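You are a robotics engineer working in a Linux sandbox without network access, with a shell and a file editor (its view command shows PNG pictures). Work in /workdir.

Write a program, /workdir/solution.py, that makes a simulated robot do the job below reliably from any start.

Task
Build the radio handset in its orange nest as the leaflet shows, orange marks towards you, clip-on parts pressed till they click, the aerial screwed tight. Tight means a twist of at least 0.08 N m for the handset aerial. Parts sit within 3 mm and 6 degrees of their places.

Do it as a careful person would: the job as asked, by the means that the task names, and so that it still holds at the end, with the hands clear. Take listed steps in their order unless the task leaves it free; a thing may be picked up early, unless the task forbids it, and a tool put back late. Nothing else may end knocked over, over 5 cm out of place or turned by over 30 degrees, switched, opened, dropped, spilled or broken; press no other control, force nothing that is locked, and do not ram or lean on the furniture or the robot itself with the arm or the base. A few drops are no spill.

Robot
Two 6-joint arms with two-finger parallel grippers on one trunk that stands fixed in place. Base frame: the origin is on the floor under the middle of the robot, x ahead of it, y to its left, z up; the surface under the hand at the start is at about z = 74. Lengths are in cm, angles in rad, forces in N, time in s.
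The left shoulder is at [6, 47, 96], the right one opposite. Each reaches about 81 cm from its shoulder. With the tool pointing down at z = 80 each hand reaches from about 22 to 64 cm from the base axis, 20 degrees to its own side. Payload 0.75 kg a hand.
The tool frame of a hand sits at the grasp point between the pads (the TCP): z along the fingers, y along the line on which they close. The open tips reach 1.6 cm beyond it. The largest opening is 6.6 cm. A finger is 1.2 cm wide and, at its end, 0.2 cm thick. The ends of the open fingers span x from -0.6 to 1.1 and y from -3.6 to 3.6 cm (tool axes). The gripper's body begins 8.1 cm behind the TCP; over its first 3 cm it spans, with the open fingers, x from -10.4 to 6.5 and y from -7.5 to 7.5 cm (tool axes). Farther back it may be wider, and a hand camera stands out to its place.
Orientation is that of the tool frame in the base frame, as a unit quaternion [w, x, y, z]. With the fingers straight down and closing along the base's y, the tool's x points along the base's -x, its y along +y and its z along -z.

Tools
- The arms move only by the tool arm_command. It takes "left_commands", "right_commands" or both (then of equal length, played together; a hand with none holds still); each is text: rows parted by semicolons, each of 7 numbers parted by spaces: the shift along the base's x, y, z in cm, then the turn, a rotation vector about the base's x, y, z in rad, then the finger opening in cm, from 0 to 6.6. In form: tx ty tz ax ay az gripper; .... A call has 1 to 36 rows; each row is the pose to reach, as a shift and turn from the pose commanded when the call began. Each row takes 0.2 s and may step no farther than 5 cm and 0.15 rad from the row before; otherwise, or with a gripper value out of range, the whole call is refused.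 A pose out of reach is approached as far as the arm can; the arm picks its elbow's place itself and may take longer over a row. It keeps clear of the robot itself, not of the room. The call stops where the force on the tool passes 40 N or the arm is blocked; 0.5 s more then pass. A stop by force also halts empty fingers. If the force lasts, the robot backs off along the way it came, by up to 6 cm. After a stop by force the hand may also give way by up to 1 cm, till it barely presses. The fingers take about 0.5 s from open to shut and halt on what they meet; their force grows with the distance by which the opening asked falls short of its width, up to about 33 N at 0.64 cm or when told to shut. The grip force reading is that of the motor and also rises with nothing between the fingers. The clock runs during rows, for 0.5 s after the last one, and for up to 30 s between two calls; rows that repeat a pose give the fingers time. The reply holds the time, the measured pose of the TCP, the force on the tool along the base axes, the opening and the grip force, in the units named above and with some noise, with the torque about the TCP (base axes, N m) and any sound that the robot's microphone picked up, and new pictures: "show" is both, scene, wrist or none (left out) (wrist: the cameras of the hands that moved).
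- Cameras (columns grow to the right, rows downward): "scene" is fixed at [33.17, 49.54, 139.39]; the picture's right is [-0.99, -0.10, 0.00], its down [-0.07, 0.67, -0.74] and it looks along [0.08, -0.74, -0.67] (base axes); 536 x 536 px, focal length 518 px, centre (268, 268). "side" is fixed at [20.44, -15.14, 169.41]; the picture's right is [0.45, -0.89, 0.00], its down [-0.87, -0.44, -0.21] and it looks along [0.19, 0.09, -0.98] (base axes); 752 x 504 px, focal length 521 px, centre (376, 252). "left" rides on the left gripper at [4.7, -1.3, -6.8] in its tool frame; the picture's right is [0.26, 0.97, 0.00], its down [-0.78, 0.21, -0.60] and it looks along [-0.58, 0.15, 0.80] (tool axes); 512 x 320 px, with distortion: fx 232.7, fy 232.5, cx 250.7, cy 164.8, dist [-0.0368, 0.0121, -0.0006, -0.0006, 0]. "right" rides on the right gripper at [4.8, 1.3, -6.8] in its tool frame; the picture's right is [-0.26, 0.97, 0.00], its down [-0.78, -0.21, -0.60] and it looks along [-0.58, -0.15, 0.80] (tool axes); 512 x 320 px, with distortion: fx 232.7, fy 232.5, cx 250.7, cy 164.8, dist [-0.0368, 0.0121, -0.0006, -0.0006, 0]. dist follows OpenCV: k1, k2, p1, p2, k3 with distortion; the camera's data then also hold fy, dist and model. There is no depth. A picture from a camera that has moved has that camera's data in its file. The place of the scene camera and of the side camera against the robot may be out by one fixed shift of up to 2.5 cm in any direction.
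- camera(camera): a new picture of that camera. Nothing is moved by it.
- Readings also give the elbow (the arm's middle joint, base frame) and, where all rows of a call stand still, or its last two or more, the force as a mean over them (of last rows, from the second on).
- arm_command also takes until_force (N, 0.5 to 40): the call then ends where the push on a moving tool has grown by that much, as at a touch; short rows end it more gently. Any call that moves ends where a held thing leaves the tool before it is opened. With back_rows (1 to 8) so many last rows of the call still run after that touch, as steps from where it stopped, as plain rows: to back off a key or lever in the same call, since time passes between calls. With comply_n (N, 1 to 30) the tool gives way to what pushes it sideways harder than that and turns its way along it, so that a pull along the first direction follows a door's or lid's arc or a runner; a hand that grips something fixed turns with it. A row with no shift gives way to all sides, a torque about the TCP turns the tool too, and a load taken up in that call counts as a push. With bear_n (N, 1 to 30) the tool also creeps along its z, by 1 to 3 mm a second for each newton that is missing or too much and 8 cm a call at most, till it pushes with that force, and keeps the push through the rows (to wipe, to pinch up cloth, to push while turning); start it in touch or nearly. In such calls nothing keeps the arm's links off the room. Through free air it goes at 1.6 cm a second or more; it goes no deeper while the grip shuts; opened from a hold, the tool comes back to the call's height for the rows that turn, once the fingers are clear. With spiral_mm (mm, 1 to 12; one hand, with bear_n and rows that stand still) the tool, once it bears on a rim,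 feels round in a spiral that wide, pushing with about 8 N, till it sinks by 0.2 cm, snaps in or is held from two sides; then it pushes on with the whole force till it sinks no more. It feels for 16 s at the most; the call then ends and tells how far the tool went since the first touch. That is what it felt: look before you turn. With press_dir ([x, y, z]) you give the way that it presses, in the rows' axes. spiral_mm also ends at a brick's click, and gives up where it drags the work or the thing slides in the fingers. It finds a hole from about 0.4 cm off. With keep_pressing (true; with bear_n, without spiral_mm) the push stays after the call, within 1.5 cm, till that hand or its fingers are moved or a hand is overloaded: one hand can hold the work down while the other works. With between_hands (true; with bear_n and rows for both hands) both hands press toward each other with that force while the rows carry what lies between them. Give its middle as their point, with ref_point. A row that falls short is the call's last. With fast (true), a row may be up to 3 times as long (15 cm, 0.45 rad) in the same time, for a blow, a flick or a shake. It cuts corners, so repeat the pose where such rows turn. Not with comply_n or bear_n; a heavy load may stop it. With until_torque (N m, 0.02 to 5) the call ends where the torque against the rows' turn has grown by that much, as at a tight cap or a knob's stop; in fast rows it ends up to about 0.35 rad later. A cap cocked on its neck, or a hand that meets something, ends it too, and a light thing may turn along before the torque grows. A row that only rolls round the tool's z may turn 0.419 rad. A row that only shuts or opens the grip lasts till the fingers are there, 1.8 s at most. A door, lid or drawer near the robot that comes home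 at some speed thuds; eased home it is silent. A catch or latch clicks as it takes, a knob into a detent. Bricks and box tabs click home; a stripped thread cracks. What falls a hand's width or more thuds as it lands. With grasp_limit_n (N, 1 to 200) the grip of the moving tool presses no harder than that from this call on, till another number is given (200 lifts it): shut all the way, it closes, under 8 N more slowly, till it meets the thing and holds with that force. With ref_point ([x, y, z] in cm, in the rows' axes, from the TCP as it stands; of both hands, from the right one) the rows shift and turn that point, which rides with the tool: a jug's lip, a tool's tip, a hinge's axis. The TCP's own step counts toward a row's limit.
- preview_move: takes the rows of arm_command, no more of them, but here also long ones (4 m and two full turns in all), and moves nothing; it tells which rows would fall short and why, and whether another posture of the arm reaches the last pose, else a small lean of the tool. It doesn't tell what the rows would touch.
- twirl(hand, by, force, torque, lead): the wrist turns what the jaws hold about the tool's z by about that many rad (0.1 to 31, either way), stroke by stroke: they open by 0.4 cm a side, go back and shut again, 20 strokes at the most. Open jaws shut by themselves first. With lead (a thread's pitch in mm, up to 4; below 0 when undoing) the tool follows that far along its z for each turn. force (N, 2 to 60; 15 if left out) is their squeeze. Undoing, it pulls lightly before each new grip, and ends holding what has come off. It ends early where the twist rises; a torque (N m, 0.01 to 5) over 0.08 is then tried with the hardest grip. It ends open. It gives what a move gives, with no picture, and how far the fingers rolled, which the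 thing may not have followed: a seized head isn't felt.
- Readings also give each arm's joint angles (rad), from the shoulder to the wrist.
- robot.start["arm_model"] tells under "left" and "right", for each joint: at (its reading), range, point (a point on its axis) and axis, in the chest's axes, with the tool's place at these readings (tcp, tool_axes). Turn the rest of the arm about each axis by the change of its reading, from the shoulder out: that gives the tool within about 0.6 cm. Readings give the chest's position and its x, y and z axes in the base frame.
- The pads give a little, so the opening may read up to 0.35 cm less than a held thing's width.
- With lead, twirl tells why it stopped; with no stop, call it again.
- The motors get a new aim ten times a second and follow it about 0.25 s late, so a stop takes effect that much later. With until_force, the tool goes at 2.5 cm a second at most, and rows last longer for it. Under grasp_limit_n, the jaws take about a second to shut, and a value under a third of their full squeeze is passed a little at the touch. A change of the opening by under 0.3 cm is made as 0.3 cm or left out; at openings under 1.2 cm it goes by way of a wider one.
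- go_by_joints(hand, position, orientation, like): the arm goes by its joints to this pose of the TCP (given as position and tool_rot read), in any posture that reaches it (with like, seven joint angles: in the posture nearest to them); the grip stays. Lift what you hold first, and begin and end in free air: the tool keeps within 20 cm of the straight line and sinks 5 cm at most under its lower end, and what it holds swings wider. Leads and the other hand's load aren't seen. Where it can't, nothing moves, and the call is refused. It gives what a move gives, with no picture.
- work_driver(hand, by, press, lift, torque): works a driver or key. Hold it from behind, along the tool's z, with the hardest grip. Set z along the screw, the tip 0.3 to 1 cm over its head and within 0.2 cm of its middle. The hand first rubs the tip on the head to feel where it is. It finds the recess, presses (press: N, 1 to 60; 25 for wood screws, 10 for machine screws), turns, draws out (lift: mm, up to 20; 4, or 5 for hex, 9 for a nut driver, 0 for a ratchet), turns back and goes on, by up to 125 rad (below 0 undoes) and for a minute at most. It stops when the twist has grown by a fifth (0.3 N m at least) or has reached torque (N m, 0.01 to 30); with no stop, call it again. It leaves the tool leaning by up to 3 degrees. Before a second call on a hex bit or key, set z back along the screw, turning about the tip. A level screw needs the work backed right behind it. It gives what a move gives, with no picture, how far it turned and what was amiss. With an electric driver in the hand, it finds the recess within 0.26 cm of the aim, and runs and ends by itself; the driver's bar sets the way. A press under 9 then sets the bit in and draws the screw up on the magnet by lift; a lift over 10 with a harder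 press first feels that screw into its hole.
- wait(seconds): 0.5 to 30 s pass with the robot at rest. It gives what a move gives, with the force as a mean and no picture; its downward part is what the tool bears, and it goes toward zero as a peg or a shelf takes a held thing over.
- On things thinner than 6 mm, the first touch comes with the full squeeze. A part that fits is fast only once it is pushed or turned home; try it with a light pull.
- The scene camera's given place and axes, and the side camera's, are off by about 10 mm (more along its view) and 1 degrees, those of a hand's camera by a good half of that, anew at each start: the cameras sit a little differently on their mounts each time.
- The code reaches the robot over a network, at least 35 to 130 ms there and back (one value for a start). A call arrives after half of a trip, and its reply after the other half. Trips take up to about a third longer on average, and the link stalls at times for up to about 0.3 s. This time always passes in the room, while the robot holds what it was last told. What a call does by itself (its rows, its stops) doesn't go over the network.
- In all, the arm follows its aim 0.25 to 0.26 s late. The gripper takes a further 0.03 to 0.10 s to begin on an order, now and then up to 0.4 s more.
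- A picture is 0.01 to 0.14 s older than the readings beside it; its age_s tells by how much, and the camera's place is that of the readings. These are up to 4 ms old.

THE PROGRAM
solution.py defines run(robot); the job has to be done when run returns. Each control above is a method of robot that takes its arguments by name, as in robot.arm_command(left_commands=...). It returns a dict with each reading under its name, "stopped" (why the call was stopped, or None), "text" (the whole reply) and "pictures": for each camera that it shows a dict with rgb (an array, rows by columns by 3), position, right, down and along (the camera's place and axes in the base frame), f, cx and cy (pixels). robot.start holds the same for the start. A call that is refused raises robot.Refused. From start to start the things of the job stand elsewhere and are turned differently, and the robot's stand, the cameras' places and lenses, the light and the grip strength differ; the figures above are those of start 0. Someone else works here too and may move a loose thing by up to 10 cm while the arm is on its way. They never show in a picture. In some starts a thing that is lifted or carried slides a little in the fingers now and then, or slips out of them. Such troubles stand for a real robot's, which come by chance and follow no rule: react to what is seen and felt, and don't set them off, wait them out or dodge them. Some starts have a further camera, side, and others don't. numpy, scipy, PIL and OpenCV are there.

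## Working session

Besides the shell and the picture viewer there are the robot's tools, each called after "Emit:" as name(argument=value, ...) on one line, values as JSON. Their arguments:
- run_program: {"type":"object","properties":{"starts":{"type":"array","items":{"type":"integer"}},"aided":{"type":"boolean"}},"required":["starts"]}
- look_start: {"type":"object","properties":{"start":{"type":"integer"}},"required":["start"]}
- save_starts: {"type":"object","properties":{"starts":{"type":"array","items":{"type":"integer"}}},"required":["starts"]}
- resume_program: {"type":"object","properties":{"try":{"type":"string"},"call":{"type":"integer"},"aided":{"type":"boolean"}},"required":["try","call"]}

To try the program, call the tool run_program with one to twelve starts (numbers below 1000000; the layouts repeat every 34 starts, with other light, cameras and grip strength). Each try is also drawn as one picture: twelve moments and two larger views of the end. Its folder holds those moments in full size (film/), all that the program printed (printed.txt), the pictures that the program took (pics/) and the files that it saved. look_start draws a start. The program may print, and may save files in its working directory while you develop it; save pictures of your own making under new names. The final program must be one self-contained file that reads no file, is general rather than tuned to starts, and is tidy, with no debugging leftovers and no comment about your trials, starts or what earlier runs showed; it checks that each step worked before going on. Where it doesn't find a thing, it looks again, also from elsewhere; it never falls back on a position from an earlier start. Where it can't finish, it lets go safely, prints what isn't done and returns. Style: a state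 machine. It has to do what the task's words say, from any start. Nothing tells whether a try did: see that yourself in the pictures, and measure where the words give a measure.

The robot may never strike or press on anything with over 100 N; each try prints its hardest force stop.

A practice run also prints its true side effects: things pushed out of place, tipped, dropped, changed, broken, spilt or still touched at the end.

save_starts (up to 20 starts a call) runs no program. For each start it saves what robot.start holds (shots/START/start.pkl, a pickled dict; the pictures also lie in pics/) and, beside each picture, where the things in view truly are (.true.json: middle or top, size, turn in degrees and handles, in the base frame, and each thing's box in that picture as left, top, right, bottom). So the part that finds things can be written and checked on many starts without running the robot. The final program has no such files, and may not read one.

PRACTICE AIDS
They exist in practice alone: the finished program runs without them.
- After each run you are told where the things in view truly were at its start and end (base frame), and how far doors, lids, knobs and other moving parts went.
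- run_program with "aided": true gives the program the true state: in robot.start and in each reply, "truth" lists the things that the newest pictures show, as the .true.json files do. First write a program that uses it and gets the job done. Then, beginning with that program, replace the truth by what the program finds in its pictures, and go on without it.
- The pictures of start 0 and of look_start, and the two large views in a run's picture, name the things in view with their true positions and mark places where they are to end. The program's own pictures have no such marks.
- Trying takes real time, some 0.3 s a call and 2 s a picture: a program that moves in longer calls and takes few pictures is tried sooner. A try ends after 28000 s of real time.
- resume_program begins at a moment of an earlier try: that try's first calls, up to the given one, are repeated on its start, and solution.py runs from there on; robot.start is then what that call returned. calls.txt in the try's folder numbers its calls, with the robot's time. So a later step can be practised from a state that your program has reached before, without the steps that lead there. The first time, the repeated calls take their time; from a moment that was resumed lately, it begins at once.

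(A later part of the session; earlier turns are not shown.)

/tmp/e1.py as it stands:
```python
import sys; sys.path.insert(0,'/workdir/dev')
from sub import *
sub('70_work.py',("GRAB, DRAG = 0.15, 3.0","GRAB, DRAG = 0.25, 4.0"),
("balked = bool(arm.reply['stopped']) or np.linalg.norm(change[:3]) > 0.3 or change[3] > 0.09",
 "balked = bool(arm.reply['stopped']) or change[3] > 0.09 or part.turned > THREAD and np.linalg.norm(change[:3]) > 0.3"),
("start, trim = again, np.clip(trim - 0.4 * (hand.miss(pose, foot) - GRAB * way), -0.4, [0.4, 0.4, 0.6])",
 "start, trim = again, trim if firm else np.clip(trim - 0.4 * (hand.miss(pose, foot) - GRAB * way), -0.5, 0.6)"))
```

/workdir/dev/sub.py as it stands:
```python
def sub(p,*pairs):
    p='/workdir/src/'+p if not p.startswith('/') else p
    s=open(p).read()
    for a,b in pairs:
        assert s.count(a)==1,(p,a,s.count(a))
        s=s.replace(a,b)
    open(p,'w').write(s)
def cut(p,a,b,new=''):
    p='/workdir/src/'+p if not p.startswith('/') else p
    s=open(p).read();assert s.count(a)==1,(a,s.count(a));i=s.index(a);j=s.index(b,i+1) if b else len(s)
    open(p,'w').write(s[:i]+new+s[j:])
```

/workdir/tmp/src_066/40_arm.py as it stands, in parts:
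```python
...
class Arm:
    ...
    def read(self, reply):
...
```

View /workdir/tmp/a.png

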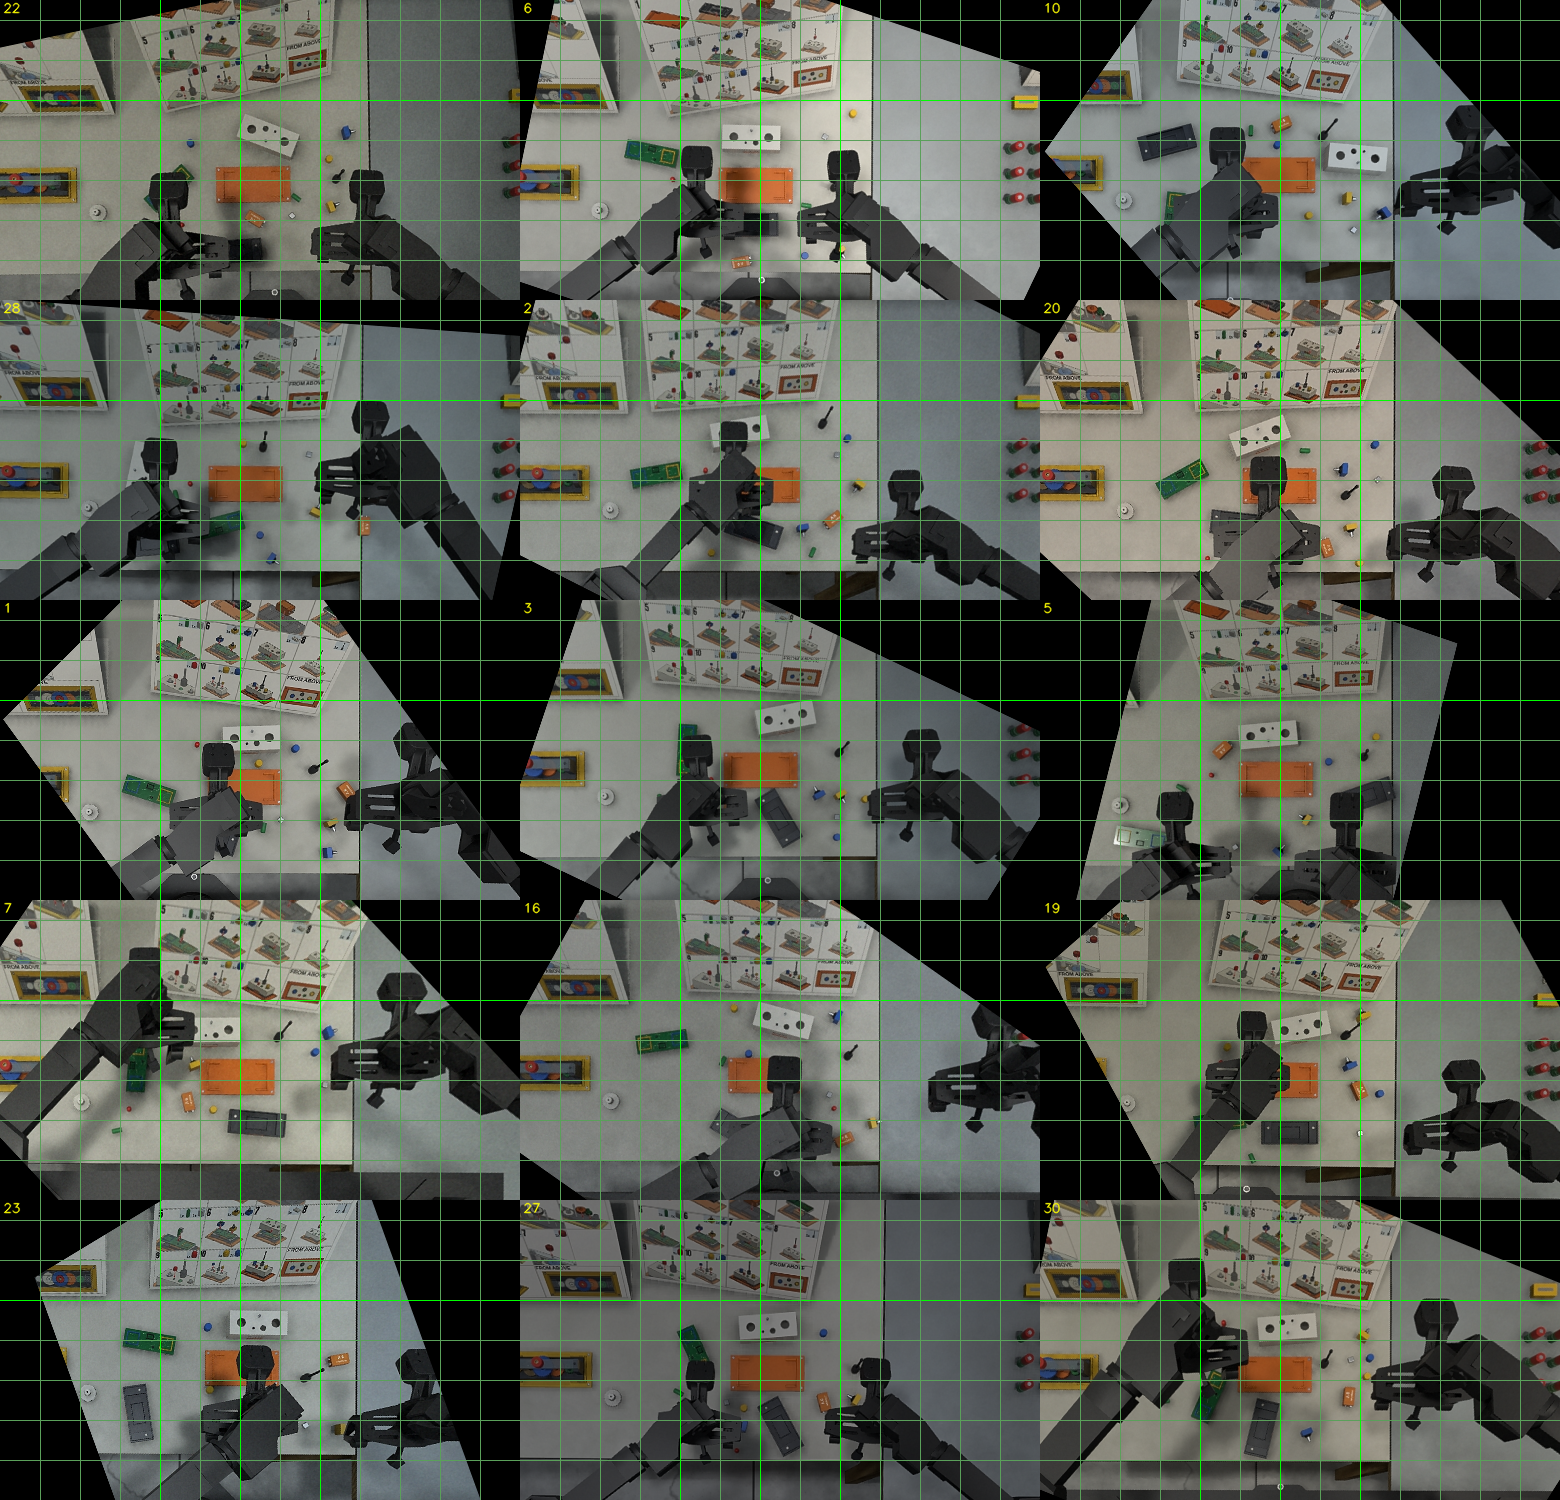

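```bash
cd /workdir; ls -t dev | tr '\n' ' '; echo; grep -l "drop\|DROP" dev/*.py runs/*/solution.py 2>/dev/null | head -30; grep -l "DROP\|dropped" runs/*/notes.txt; ls runs | tr '\n' ' '; df -h /workdir | tail -1
```

```text
ortho.py far2.py mc.py far.py pm.py lib.py e63.py __pycache__ e62.py bs.py bc.py e61.py harness.py e60.py wid.py trunk2.py trunk.py q1.py clk.py e3.py q6.py cals.pkl q5.py q4.py q3.py q2.py ins.py plansim.py e2.py bl.py e1.py cd2.py cd1.py zp.py tt.py bt.py ck.py pf3.py rv.py gb.py rp.py sm.py insp.py bore2.py bore.py zoomp.py bat.py pf2.py reach.py pf.py cr3.py cr2.py cr1.py nt.sh show.py sub.py c8.py c6.py nests.pkl c7.py replay.py crop.py m5.py viz.py d2.py ph.py d1.py c4.py c3.py c5.py c2.py off.py c1.py s1.py p3.py nests2.py p2.py p1.py common.py nests.py z2.py z1.py f3.py a4.py t2.py a3.py a2.py a1.py t1.py k2.py lay.py f2.py f1.py k1.py m4.pkl m4.py m3.pkl m3.py m2.py m1.py eng0.py base0.py leaf.py kin.py truth.py mont.py 
dev/e1.py
dev/lib.py
runs/018_start21/solution.py
runs/019_start21/solution.py
runs/020_start21/solution.py
runs/021_start21/solution.py
runs/027_start13/solution.py
runs/028_start13/solution.py
runs/029_start13/solution.py
runs/048_start122/solution.py
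runs/048_start127/solution.py
runs/066_start1000/solution.py
runs/066_start1001/solution.py
runs/066_start1002/solution.py
runs/066_start1003/solution.py
runs/066_start1004/solution.py
runs/066_start1005/solution.py
runs/067_start1006/solution.py
runs/067_start1007/solution.py
runs/067_start1008/solution.py
runs/067_start1009/solution.py
runs/067_start1010/solution.py
runs/067_start1011/solution.py
003_start1 004_start1 005_start21 006_start21 007_start1 007_start21 008_start1 008_start2 008_start3 008_start4 009_start1 010_start1 011_start1 012_start1 013_start23 014_start0 014_start10 014_start13 014_start16 014_start21 014_start24 014_start28 014_start3 014_start30 014_start32 014_start5 014_start8 015_start21 016_start1 016_start21 017_start21 018_start21 019_start21 020_start21 021_start21 022_start21 023_start13 023_start33 024_start13 024_start17 024_start25 024_start33 025_start13 026_start13 027_start13 028_start13 029_start13 030_start0 030_start13 030_start17 030_start33 031_start13 032_start0 032_start1 032_start13 032_start7 033_start1 034_start0 035_start0 036_start0 037_start0 038_start13 038_start37 038_start44 038_start57 039_start36 039_start40 039_start53 039_start78 040_start112 040_start71 040_start72 040_start87 041_start72 042_start72 043_start71 044_start76 044_start84 044_start88 044_start90 044_start95 044_start97 045_start90 046_start90 047_start10 048_start122 048_start127 049_start103 049_start107 049_start111 049_start114 049_start128 049_start130 050_start37 051_start37 052_start37 053_start109 053_start111 053_start113 053_start114 053_start116 053_start128 054_start128 055_start128 056_start128 057_start128 058_start117 058_start119 058_start120 058_start123 058_start126 058_start132 059_start0 060_start120 061_start133 061_start134 061_start135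 061_start139 061_start146 061_start159 062_start146 063_start146 064_start146 065_start146 066_start1000 066_start1001 066_start1002 066_start1003 066_start1004 066_start1005 067_start1006 067_start1007 067_start1008 067_start1009 067_start1010 067_start1011 /dev/vda        252G   64G   19G  78% /
```

```bash
cd /workdir; cat dev/e1.py | head -40; cat dev/sm.py; cat dev/pf3.py | head -40; cat dev/viz.py; python - <<'E'
import re
t=open('/workdir/runs/061_start146/replies.txt').read()
print(t[:1500])
E
head -c 1500 shots/22/pics/000_side.true.json; grep -n "^==" runs/061_start146/notes.txt | head -80 | cut -d: -f2 | tr '\n' ';'
```

```text
from sub import *
sub('20_parts.py',
("""    \"\"\"A mirror-like can with rounded edges: only the flats that face the eye stand out.\"\"\"""","""    \"\"\"A mirror-like can with rounded edges: only the flats that face the eye stand out, the broad ones soonest.\"\"\""""),
("normal, 'plain', 0.4)\n    return shape","normal, 'plain', 0.2 if axis == 1 else 0.4)\n    return shape"),
("""        self.fitted, self.ends_alike = False, name == 'crystal'
        self.clear_share = 0.7 if name == 'crystal' else 0.58
""","""        self.fitted = False
        self.faint = self.ends_alike = name == 'crystal'
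        self.clear_share = 0.7 if self.faint else 0.58
"""),
("""    \"\"\"A part of the kit. It meets its host from entry above its seat on; its joint is loose, a clip or a thread.\"\"\"

    def __init__(self, name, shape, host, seat, entry, symmetry, rests, holds, joint='clip'):""",
"""    \"\"\"A part of the kit. It meets its host from entry above its seat on; its joint is loose, a clip or a thread.

    A part with slack can slide so far from its seat along its own x.
    \"\"\"

    def __init__(self, name, shape, host, seat, entry, symmetry, rests, holds, joint='clip', slack=0.0):"""),
("self.host, self.seat, self.entry, self.holds, self.joint = host, seat, entry, holds, joint","self.host, self.seat, self.entry, self.holds, self.joint, self.slack = host, seat, entry, holds, joint, slack"),
("shift(0.05, 0, NEST_TOP + CASE_FLOOR + 0.05)","shift(-0.05, 0, NEST_TOP + CASE_FLOOR + 0.05)"),
("along((0,), 0.85), 3.0),","along((0,), 0.85), 3.0, firm=False),"),
("along((0,), 0.85), 1.0)], 'loose'),","along((0,), 0.85), 1.0)], 'loose', 0.4),"),
)
sub('60_scene.py',("if match and match.share < body.clear_share and not (body.fitted and anchored):","if match and match.share < body.clear_share and not (body.faint or body.fitted and anchored):"))
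sub('70_work.py',
("""        self.scene.lay(part, pose)
        part.sure = self.see(hand.glide(hand.pose @ shift(z=-STANDOFF), look=True), part) > 0.4
""","""        self.scene.lay(part, pose)
        part.sure = self.see(hand.glide(hand.pose @ shift(z=-STANDOFF), look=True), part) > 0.4 and not part.faint
"""),
("return raised(self.tool_for(hand, self.scene.seat_of(part), move.drop), part.entry + 0.85)","return raised(self.tool_for(hand, self.scene.seat_of(part) @ shift(x=part.slack / 2), move.drop), part.entry + 0.85)"),
("""                if part.joint == 'loose' and sunk and (miss[2] < 0.12 or np.linalg.norm(miss[:2]) < 0.15):
                    return self.centre(hand, goal)
""","""                if part.joint == 'loose' and sunk and (miss[2] < 0.12 or np.linalg.norm(miss[:2]) < 0.15):
                    return self.take_up_slack(hand, goal)
"""),
("""                    if self.clip(hand, goal, foot, (16, 22, 28, 33)) or hand.miss(goal, foot)[2] < -0.08:""",
"""                    if self.clip(hand, goal, foot, (16, 22, 28, 33)) or hand.miss(goal, foot)[2] < (0.2 if part.faint else -0.08):"""),
)
# sm.py RUN... : one short line per part
import sys,re,glob
for a in sys.argv[1:]:
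  for d in sorted(glob.glob(f'/workdir/runs/{a}*')):
    t=open(d+'/notes.txt').read();S={};order=[];cur=None;flags=[]
    for l in t.split('\n'):
        m=re.match(r'== (\w+) (.*?) ?call (\d+) t (\d+) cpu (\d+)',l)
        if m:
            st,cur,c,T,cpu=m.groups();s=S.setdefault(cur,dict(p=0,k=0,x=''))
            if st=='PICK': s['p']+=1
            if st in('TURN_OVER','PRESS','SEARCH'): s['x']+=st[0]
        elif l.startswith('   peck'): s['k']+=1
        elif l.startswith('   stroke'): s['s']=l.split()[2]
        elif l.startswith('   truth'):
            v=[float(x) for x in re.findall(r'-?[\d.]+',l)]
            if cur=='case': o=v
            exp={'case':(0,0,75.4),'battery':(0,0,75.8),'board':(0,0,76.6),'crystal':(1.1,0,77.7),'button':(-1.3,-1.1,78.3),'blue stick':(0,4.2,78.6),'yellow stick':(0,-4.2,78.6),'cover':(0,0,77.8),'aerial':(1.5,0,83.5),'lens':(-1.4,1.3,79.7),'blue cap':(0,4.2,80.3),'yellow cap':(0,-4.2,80.3)}[cur]
            try: e=[v[0]-o[0]-exp[0],v[1]-o[1]-exp[1],v[2]-exp[2]]
            except NameError: e=[0,0,v[2]-exp[2]]
            if max(map(abs,e[:2]))>.21 or abs(e[2])>.11 or v[4]>2 or cur in('case','battery','board','cover') and abs(v[3]+90)>3: s['x']+=' !!%s yaw %g tilt %g'%([round(x,1) for x in e],v[3],v[4])
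        elif l.startswith('>>') and 'fitted.' not in l or 'STOP' in l and 'torque grew' not in l or 'Traceback' in l or 'REFUSED' in l: flags.append('c%s %s'%(c,re.sub(r'\s+',' ',l).replace('>> ','').replace('Setback in ','')[:75]))
    print(d.split('/')[-1],'t',T,'cpu',cpu,' '.join('%s:%d/%d%s%s'%(''.join(x[:2] for x in n.split()),s['p'],s['k'],s['x'],'@'+s['s'] if 's' in s else '') for n,s in S.items() if n))
    for f in flags[:12]: print('    ',f)
# pf3.py RUN ck part : why no grasp
from rv import *
def why(job,part,pose,relief,slack=1.0,seat=False):
    hands=list(job.worker.hands.values());pl=Planner(part,hands,slack)
    r=pl.rate(pose,relief,seat=seat,skews=(0.,) if seat else SKEWS);print('best by hand',(r.costs+pl.costs).min(axis=1).round(1),'n',np.isfinite(r.costs).sum(axis=1))
    tools=((pose@part.turns())[:,None]@pl.poses);W=np.broadcast_to(pl.widths,tools.shape[:2]);ok=(np.abs(tools[...,2,1])<.15)&(tools[...,2,2]<-.5);tools=tools[ok];W=W[ok]
    for h in hands:
        q,c=h.postures(tools,2);f=np.isfinite(c);print(h.side,'reachable',f.sum(),'of',len(f))
        seen=set()
        for k in np.argsort(c):
            if not f[k]: break
            key=(round(np.degrees(np.arcsin(tools[k][2,0]))),round(np.degrees(heading(tools[k]))/30))
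            if key in seen: continue
            seen.add(key)
            same=[j for j in np.flatnonzero(f) if (round(np.degrees(np.arcsin(tools[j][2,0]))),round(np.degrees(heading(tools[j]))/30))==key and W[j]==W[k]]
            R=np.array([relief.headroom(tools[same],p,m[0]*slack) for p,m in zip(gripper_points(round(W[k],1),round(min(W[k]+1,6.6),1)),CLEARANCES)]).T
            j=(R-[m[1]*slack for m in CLEARANCES]).min(axis=1).argmax()
            P=apply(tools[same[j]],gripper_points(round(W[k],1),round(min(W[k]+1,6.6),1))[2]);w=(P[:,2]-relief.height(P,.9*slack)).argmin()
            print('  tilt,head',key,'cost %.1f'%c[same[j]],'room',R[j].round(1),'worst body pt',apply(inverse(tools[same[j]]),P[w]).round(1),P[w].round(1))
            if len(seen)>7: break
if __name__=='__main__':
    job=fix(ck(sys.argv[1],int(sys.argv[2])));p=job.scene.named[sys.argv[3]];sc=job.scene;print(p.middle,np.degrees(heading(p.pose)),'nest',sc.nest.middle)
    sl=float(sys.argv[4]) if len(sys.argv)>4 else 1.
    print('source');why(job,p,p.pose,sc.relief(without=[p]),sl)
    print('seat');why(job,p,sc.seat_of(p),sc.relief(without=[p]),sl,True)
import sys,pickle,json,glob; sys.path.insert(0,'/workdir/dev')
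from lib import *
from mont import mont
np.set_printoptions(precision=3,suppress=True,linewidth=160)
def bgr(view,g=0.7): return (np.clip(view.rgb/1.15,0,1)**g*255).astype('u1')[...,::-1].copy()
def overlay(view,items,s=3,crop=None,g=0.7,pad=12):
    im=cv2.resize(bgr(view,g),None,fx=s,fy=s,interpolation=cv2.INTER_CUBIC)
    allp=[]
    for k,it in enumerate(items):
        shape,pose=it[:2];scr=it[2] if len(it)>2 else ()
        e=visible_edges(view,shape,pose,scr,most=1500)
        if len(e.index)==0: continue
        off,cl=edge_offsets(view,e,1.5); allp.append(e.pixels)
        for p,o,c in zip(e.pixels,off,cl):
            col=(0,255,0) if c>.5 and abs(o)<.8 else (255,0,255)
            cv2.circle(im,tuple(int(x) for x in np.round(((p+.5)*s-.5)*16)),14 if s>=3 else 8,col,-1,cv2.LINE_AA,4)
    if crop is True and allp:
        P=np.vstack(allp);a=np.maximum(P.min(0)-pad,0);b=P.max(0)+pad;crop=(*a,*b)
    if crop not in (None,True):
        x0,y0,x1,y1=[int(c*s) for c in crop];im=im[y0:y1,x0:x1]
    return im
def loadpic(f):
    j=json.load(open(f[:-4]+'.json'));j['rgb']=cv2.imread(f)[...,::-1];return j
def ortho(view,pose,z,ext,S,g=0.7):
    u,v=np.meshgrid(np.arange(-ext[0],ext[0],1/S),np.arange(ext[1],-ext[1],-1/S))
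    uv=view.project(apply(pose,np.stack([u,v,np.full_like(u,z)],-1))).astype('f4')
    im=cv2.remap(bgr(view,g),uv[...,0],uv[...,1],cv2.INTER_CUBIC)
    for x in range(-int(ext[0]),int(ext[0])+1):
        for y in range(-int(ext[1]),int(ext[1])+1):
            cv2.drawMarker(im,(int(round((x+ext[0])*S)),int(round((ext[1]-y)*S))),(255,255,0) if x and y else (0,0,255),cv2.MARKER_CROSS,5)
    return im
def crude_fingers(view):
    d=(cv2.GaussianBlur(view.rgb.max(2),(0,0),1)<0.33).astype('u1')
    d=cv2.morphologyEx(d,cv2.MORPH_OPEN,np.ones((5,5),'u1'))
    m=np.zeros_like(d)
    return m
def bundle(builder,par,free,obs,iters=6,sig=None,verbose=True,reach=(3,2,1.5,1.5,1.5,1.5,1.5,1.5)):
    """obs: list of [view,pose,screens]; refines params and poses"""
    par={k:x+np.random.uniform(-3e-3,3e-3) for k,x in par.items()};p0=dict(par)
    for it in range(iters):
        sh=builder(par);tabs=[]
        for k in free:
            for eps in (1e-4,-1e-4):
                t=builder({**par,k:par[k]+eps}).table
                if t.shape==sh.table.shape: break
            tabs.append((t[:,:3]-sh.table[:,:3])/eps)
        n=len(free);H=np.zeros((n+6*len(obs),)*2);g=np.zeros(len(H));rs=[]
        for i,o in enumerate(obs):
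            e=visible_edges(o[0],sh,o[1],o[2] if len(o)>2 else (),most=2000)
            if len(e.index)<8: continue
            off,cl=edge_offsets(o[0],e,reach[min(it,7)]);J=edge_jacobian(o[0],e,o[1])
            A=np.c_[np.array([(t[e.index]*J[:,3:]).sum(1) for t in tabs]).T,J]
            w=cl*e.weights/(1+(off/(0.5*reach[min(it,7)]))**2)**2/0.25
            ix=np.r_[np.arange(n),n+6*i+np.arange(6)]
            H[np.ix_(ix,ix)]+=A.T@(A*w[:,None]);g[ix]+=A.T@(w*off);rs.append(np.sqrt((w*off**2).sum()/w.sum()))
            if len(o)>3:
                F=o[4];H[np.ix_(ix[n:],ix[n:])]+=F;g[ix[n:]]+=F@gap(o[1],o[3])
        for j,k in enumerate(free): H[j,j]+=1/0.3**2;g[j]+=(p0[k]-par[k])/0.3**2
        H+=np.eye(len(H))*1e-2
        d=np.linalg.solve(H,g);C=np.linalg.inv(H)
        for j,k in enumerate(free): par[k]+=d[j]
        for i,o in enumerate(obs): o[1]=nudge(o[1],d[n+6*i:n+6*i+6])
    if verbose: print(' '.join('%s=%.3f(%.3f)'%(k,par[k],np.sqrt(C[j,j])) for j,k in enumerate(free)),'rms',np.mean(rs).round(3))
    return par
# 1 go_by_joints {'hand': 'left', 'position': [32.23099298752591, 14.745059845317671, 103.10327399682498], 'like': [0.8877816074842818, 0.18948455629607702, 0.0, 1.4236016536154341, -0.00010578857677330377, 1.524155003475552, 0.887], 'orientation': [0.0014148050995688246, 0.00039315400794687433, 0.9999975544405955, -0.0016537440202714028]} 
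t: 2.2
left_position: [32.16, 14.85, 102.1]
left_tool_rot: [-0.007, 0.001, 1.0, 0.01]
left_wrist_force: [0.2, 0.3, -1.2]
left_ft_torque: [0.07, 0.11, 0.0]
left_width: 6.6
left_gripper_force: 0.0
left_joint angles: [0.888, 0.206, 0.0, 1.433, 0.0, 1.527, 0.887]
left_elbow: [13.59, 37.69, 124.11]
right_position: [32.57, -13.67, 100.81]
right_tool_rot: [-0.004, -0.003, 1.0, -0.007]
right_wrist_force: [2.2, 3.9, 2.2]
right_ft_torque: [-0.05, 0.09, 0.02]
right_width: 6.6
right_gripper_force: 0.1
right_joint angles: [0.899, 0.246, 0.0, 1.419, 0.0, 1.492, 0.892]
right_elbow: [14.2, -36.81, 123.61]
# 2 go_by_joints {'hand': 'right', 'position': [32.60690076265916, -13.583397229988178, 101.86212786654329], 'like': [0.8987189770511109, 0.22978844901328196, 0.0, 1.4085136252322237, -0.00013240221426489453, 1.4948950520298856, 0.892], 'orientation': [0.0026761277263509073, -0.0033641953583911956, 0.9999855282519622, 0.0032347823152564688]} 
t: 3.0
left_position: [32.17, 14.85, 102.11]
left_tool_rot: [-0.007, 0.001, 1.0, 0.01]
left_wrist_force: [-0.7, 0.7, -1.7]
left_ft_torque: [0.01, 0.14, -0.05]
left_width: 6.6
left_gripper_force: 0.0
left_joint angle
{"time_s": 0.0, "things": [{"name": "handset case", "centre": [35.2, 12.1, 74.8], "size": [14.0, 5.8, 1.6], "yaw": -87.0, "tilt": 0, "foot_top_z": [74.0, 75.6], "box": [310, 281, 388, 321]}, {"name": "nine-volt battery", "centre": [43.0, 6.6, 74.8], "size": [4.8, 2.6, 1.7], "yaw": -122.0, "tilt": 0, "foot_top_z": [74.0, 75.7], "box": [372, 251, 398, 277]}, {"name": "circuit board", "centre": [50.9, 27.8, 74.8], "size": [12.8, 4.6, 1.6], "yaw": -48.0, "tilt": 0, "foot_top_z": [74.0, 75.6], "box": [249, 176, 320, 230]}, {"name": "radio crystal", "centre": [43.8, -2.5, 74.4], "size": [1.3, 0.8, 1.4], "yaw": -48.0, "tilt": 90, "foot_top_z":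 [74.0, 74.8], "box": [429, 265, 439, 274]}, {"name": "green power button", "centre": [48.3, -3.5, 74.6], "size": [1.2, 1.2, 2.5], "yaw": 50.0, "tilt": 90, "foot_top_z": [74.0, 75.2], "box": [437, 241, 451, 254]}, {"name": "blue stick unit", "centre": [64.0, -16.7, 75.3], "size": [2.6, 2.6, 3.2], "yaw": -77.0, "tilt": 90, "foot_top_z": [74.0, 76.6], "box": [516, 172, 535, 189]}, {"name": "yellow stick unit", "centre": [46.1, -12.7, 75.3], "size": [2.6, 2.6, 3.2], "yaw": -67.0, "tilt": 90, "foot_top_z": [74.0, 76.6], "box": [480, 261, 500, 277]}, {"name": "handset cover", "centre": [62.8, 3.3, 76.0], "size": [14.0, 5.8, 4.0], "yaw": 68.0, "tilt": 0, "foot_top_z": [74.0, 78.0], "box": [384, 133, 463, 200]}, {"name": "handset aerial", "centre": [52.6, -13.4, 78.5], "size": [2.0, 2.0, 9.0], "yaw": -57.0, "tilt": 0, "foot_top_z": [74.0, 83.0], "box"== SURVEY  call 0 t 0 cpu 3;== LOCATE case call 21 t 91 cpu 51;== PLAN case call 22 t 123 cpu 54;== LOCATE aerial call 22 t 123 cpu 81;== PLAN case call 24 t 162 cpu 84;== PICK aerial call 24 t 162 cpu 99;== LAY aerial call 29 t 189 cpu 102;== PLAN case call 34 t 203 cpu 104;== LOCATE battery call 34 t 203 cpu 117;== PLAN case call 35 t 223 cpu 119;== PICK battery call 35 t 223 cpu 125;== LAY battery call 40 t 243 cpu 127;== PLAN case call 45 t 255 cpu 130;== LOCATE blue cap call 45 t 255 cpu 135;== PLAN case call 46 t 265 cpu 137;== PICK blue cap call 46 t 265 cpu 142;== LAY blue cap call 52 t 287 cpu 144;== PLAN case call 57 t 298 cpu 146;== PICK case call 57 t 298 cpu 151;== LAY case call 63 t 321 cpu 153;== PLAN case call 68 t 334 cpu 156;== PICK case call 68 t 334 cpu 156;== INSERT case call 74 t 356 cpu 160;== RELEASE case call 78 t 368 cpu 163;== VERIFY case call 81 t 372 cpu 165;== PLAN battery call 81 t 372 cpu 167;== PICK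 battery call 81 t 372 cpu 167;== INSERT battery call 86 t 388 cpu 170;== RELEASE battery call 90 t 401 cpu 172;== VERIFY battery call 93 t 406 cpu 173;== LOCATE board call 93 t 406 cpu 174;== PLAN board call 95 t 417 cpu 176;== PICK board call 95 t 417 cpu 179;== INSERT board call 100 t 434 cpu 180;== RELEASE board call 106 t 456 cpu 185;== VERIFY board call 109 t 460 cpu 186;== LOCATE crystal call 109 t 460 cpu 186;== PLAN crystal call 112 t 478 cpu 191;== PICK crystal call 112 t 478 cpu 198;== LAY crystal call 118 t 500 cpu 201;== LOCATE crystal call 123 t 516 cpu 203;== LOCATE aerial call 125 t 525 cpu 209;== PLAN crystal call 126 t 531 cpu 214;== PICK crystal call 126 t 531 cpu 215;== INSERT crystal call 133 t 550 cpu 219;== RELEASE crystal call 139 t 569 cpu 222;== VERIFY crystal call 142 t 574 cpu 223;== LOCATE aerial call 142 t 574 cpu 223;== LOCATE button call 143 t 579 cpu 230;== PLAN button call 146 t 601 cpu 234;== PICK button call 146 t 601 cpu 242;== LAY button call 152 t 629 cpu 245;== PLAN button call 157 t 641 cpu 247;== PICK button call 157 t 641 cpu 248;== INSERT button call 162 t 653 cpu 251;== RELEASE button call 166 t 672 cpu 256;== VERIFY button call 169 t 676 cpu 258;== LOCATE blue stick call 169 t 676 cpu 258;== PLAN blue stick call 171 t 688 cpu 261;== PICK blue stick call 171 t 688 cpu 261;== INSERT blue stick call 176 t 703 cpu 263;== RELEASE blue stick call 182 t 720 cpu 266;== VERIFY blue stick call 185 t 724 cpu 267;== LOCATE yellow stick call 185 t 724 cpu 267;== PLAN yellow stick call 186 t 729 cpu 270;== PICK yellow stick call 186 t 729 cpu 270;== INSERT yellow stick call 191 t 742 cpu 274;== RELEASE yellow stick call 198 t 759 cpu 277;== VERIFY yellow stick call 201 t 763 cpu 278;== LOCATE cover call 201 t 763 cpu 278;== PLAN cover call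 202 t 767 cpu 281;== PICK cover call 202 t 767 cpu 281;== INSERT cover call 208 t 784 cpu 283;== RELEASE cover call 215 t 806 cpu 287;== VERIFY cover call 218 t 810 cpu 288;== PLAN aerial call 218 t 810 cpu 288;== PICK aerial call 218 t 810 cpu 289;== INSERT aerial call 224 t 830 cpu 294;== RELEASE aerial call 228 t 848 cpu 299;== LOCATE aerial call 231 t 852 cpu 300;
```

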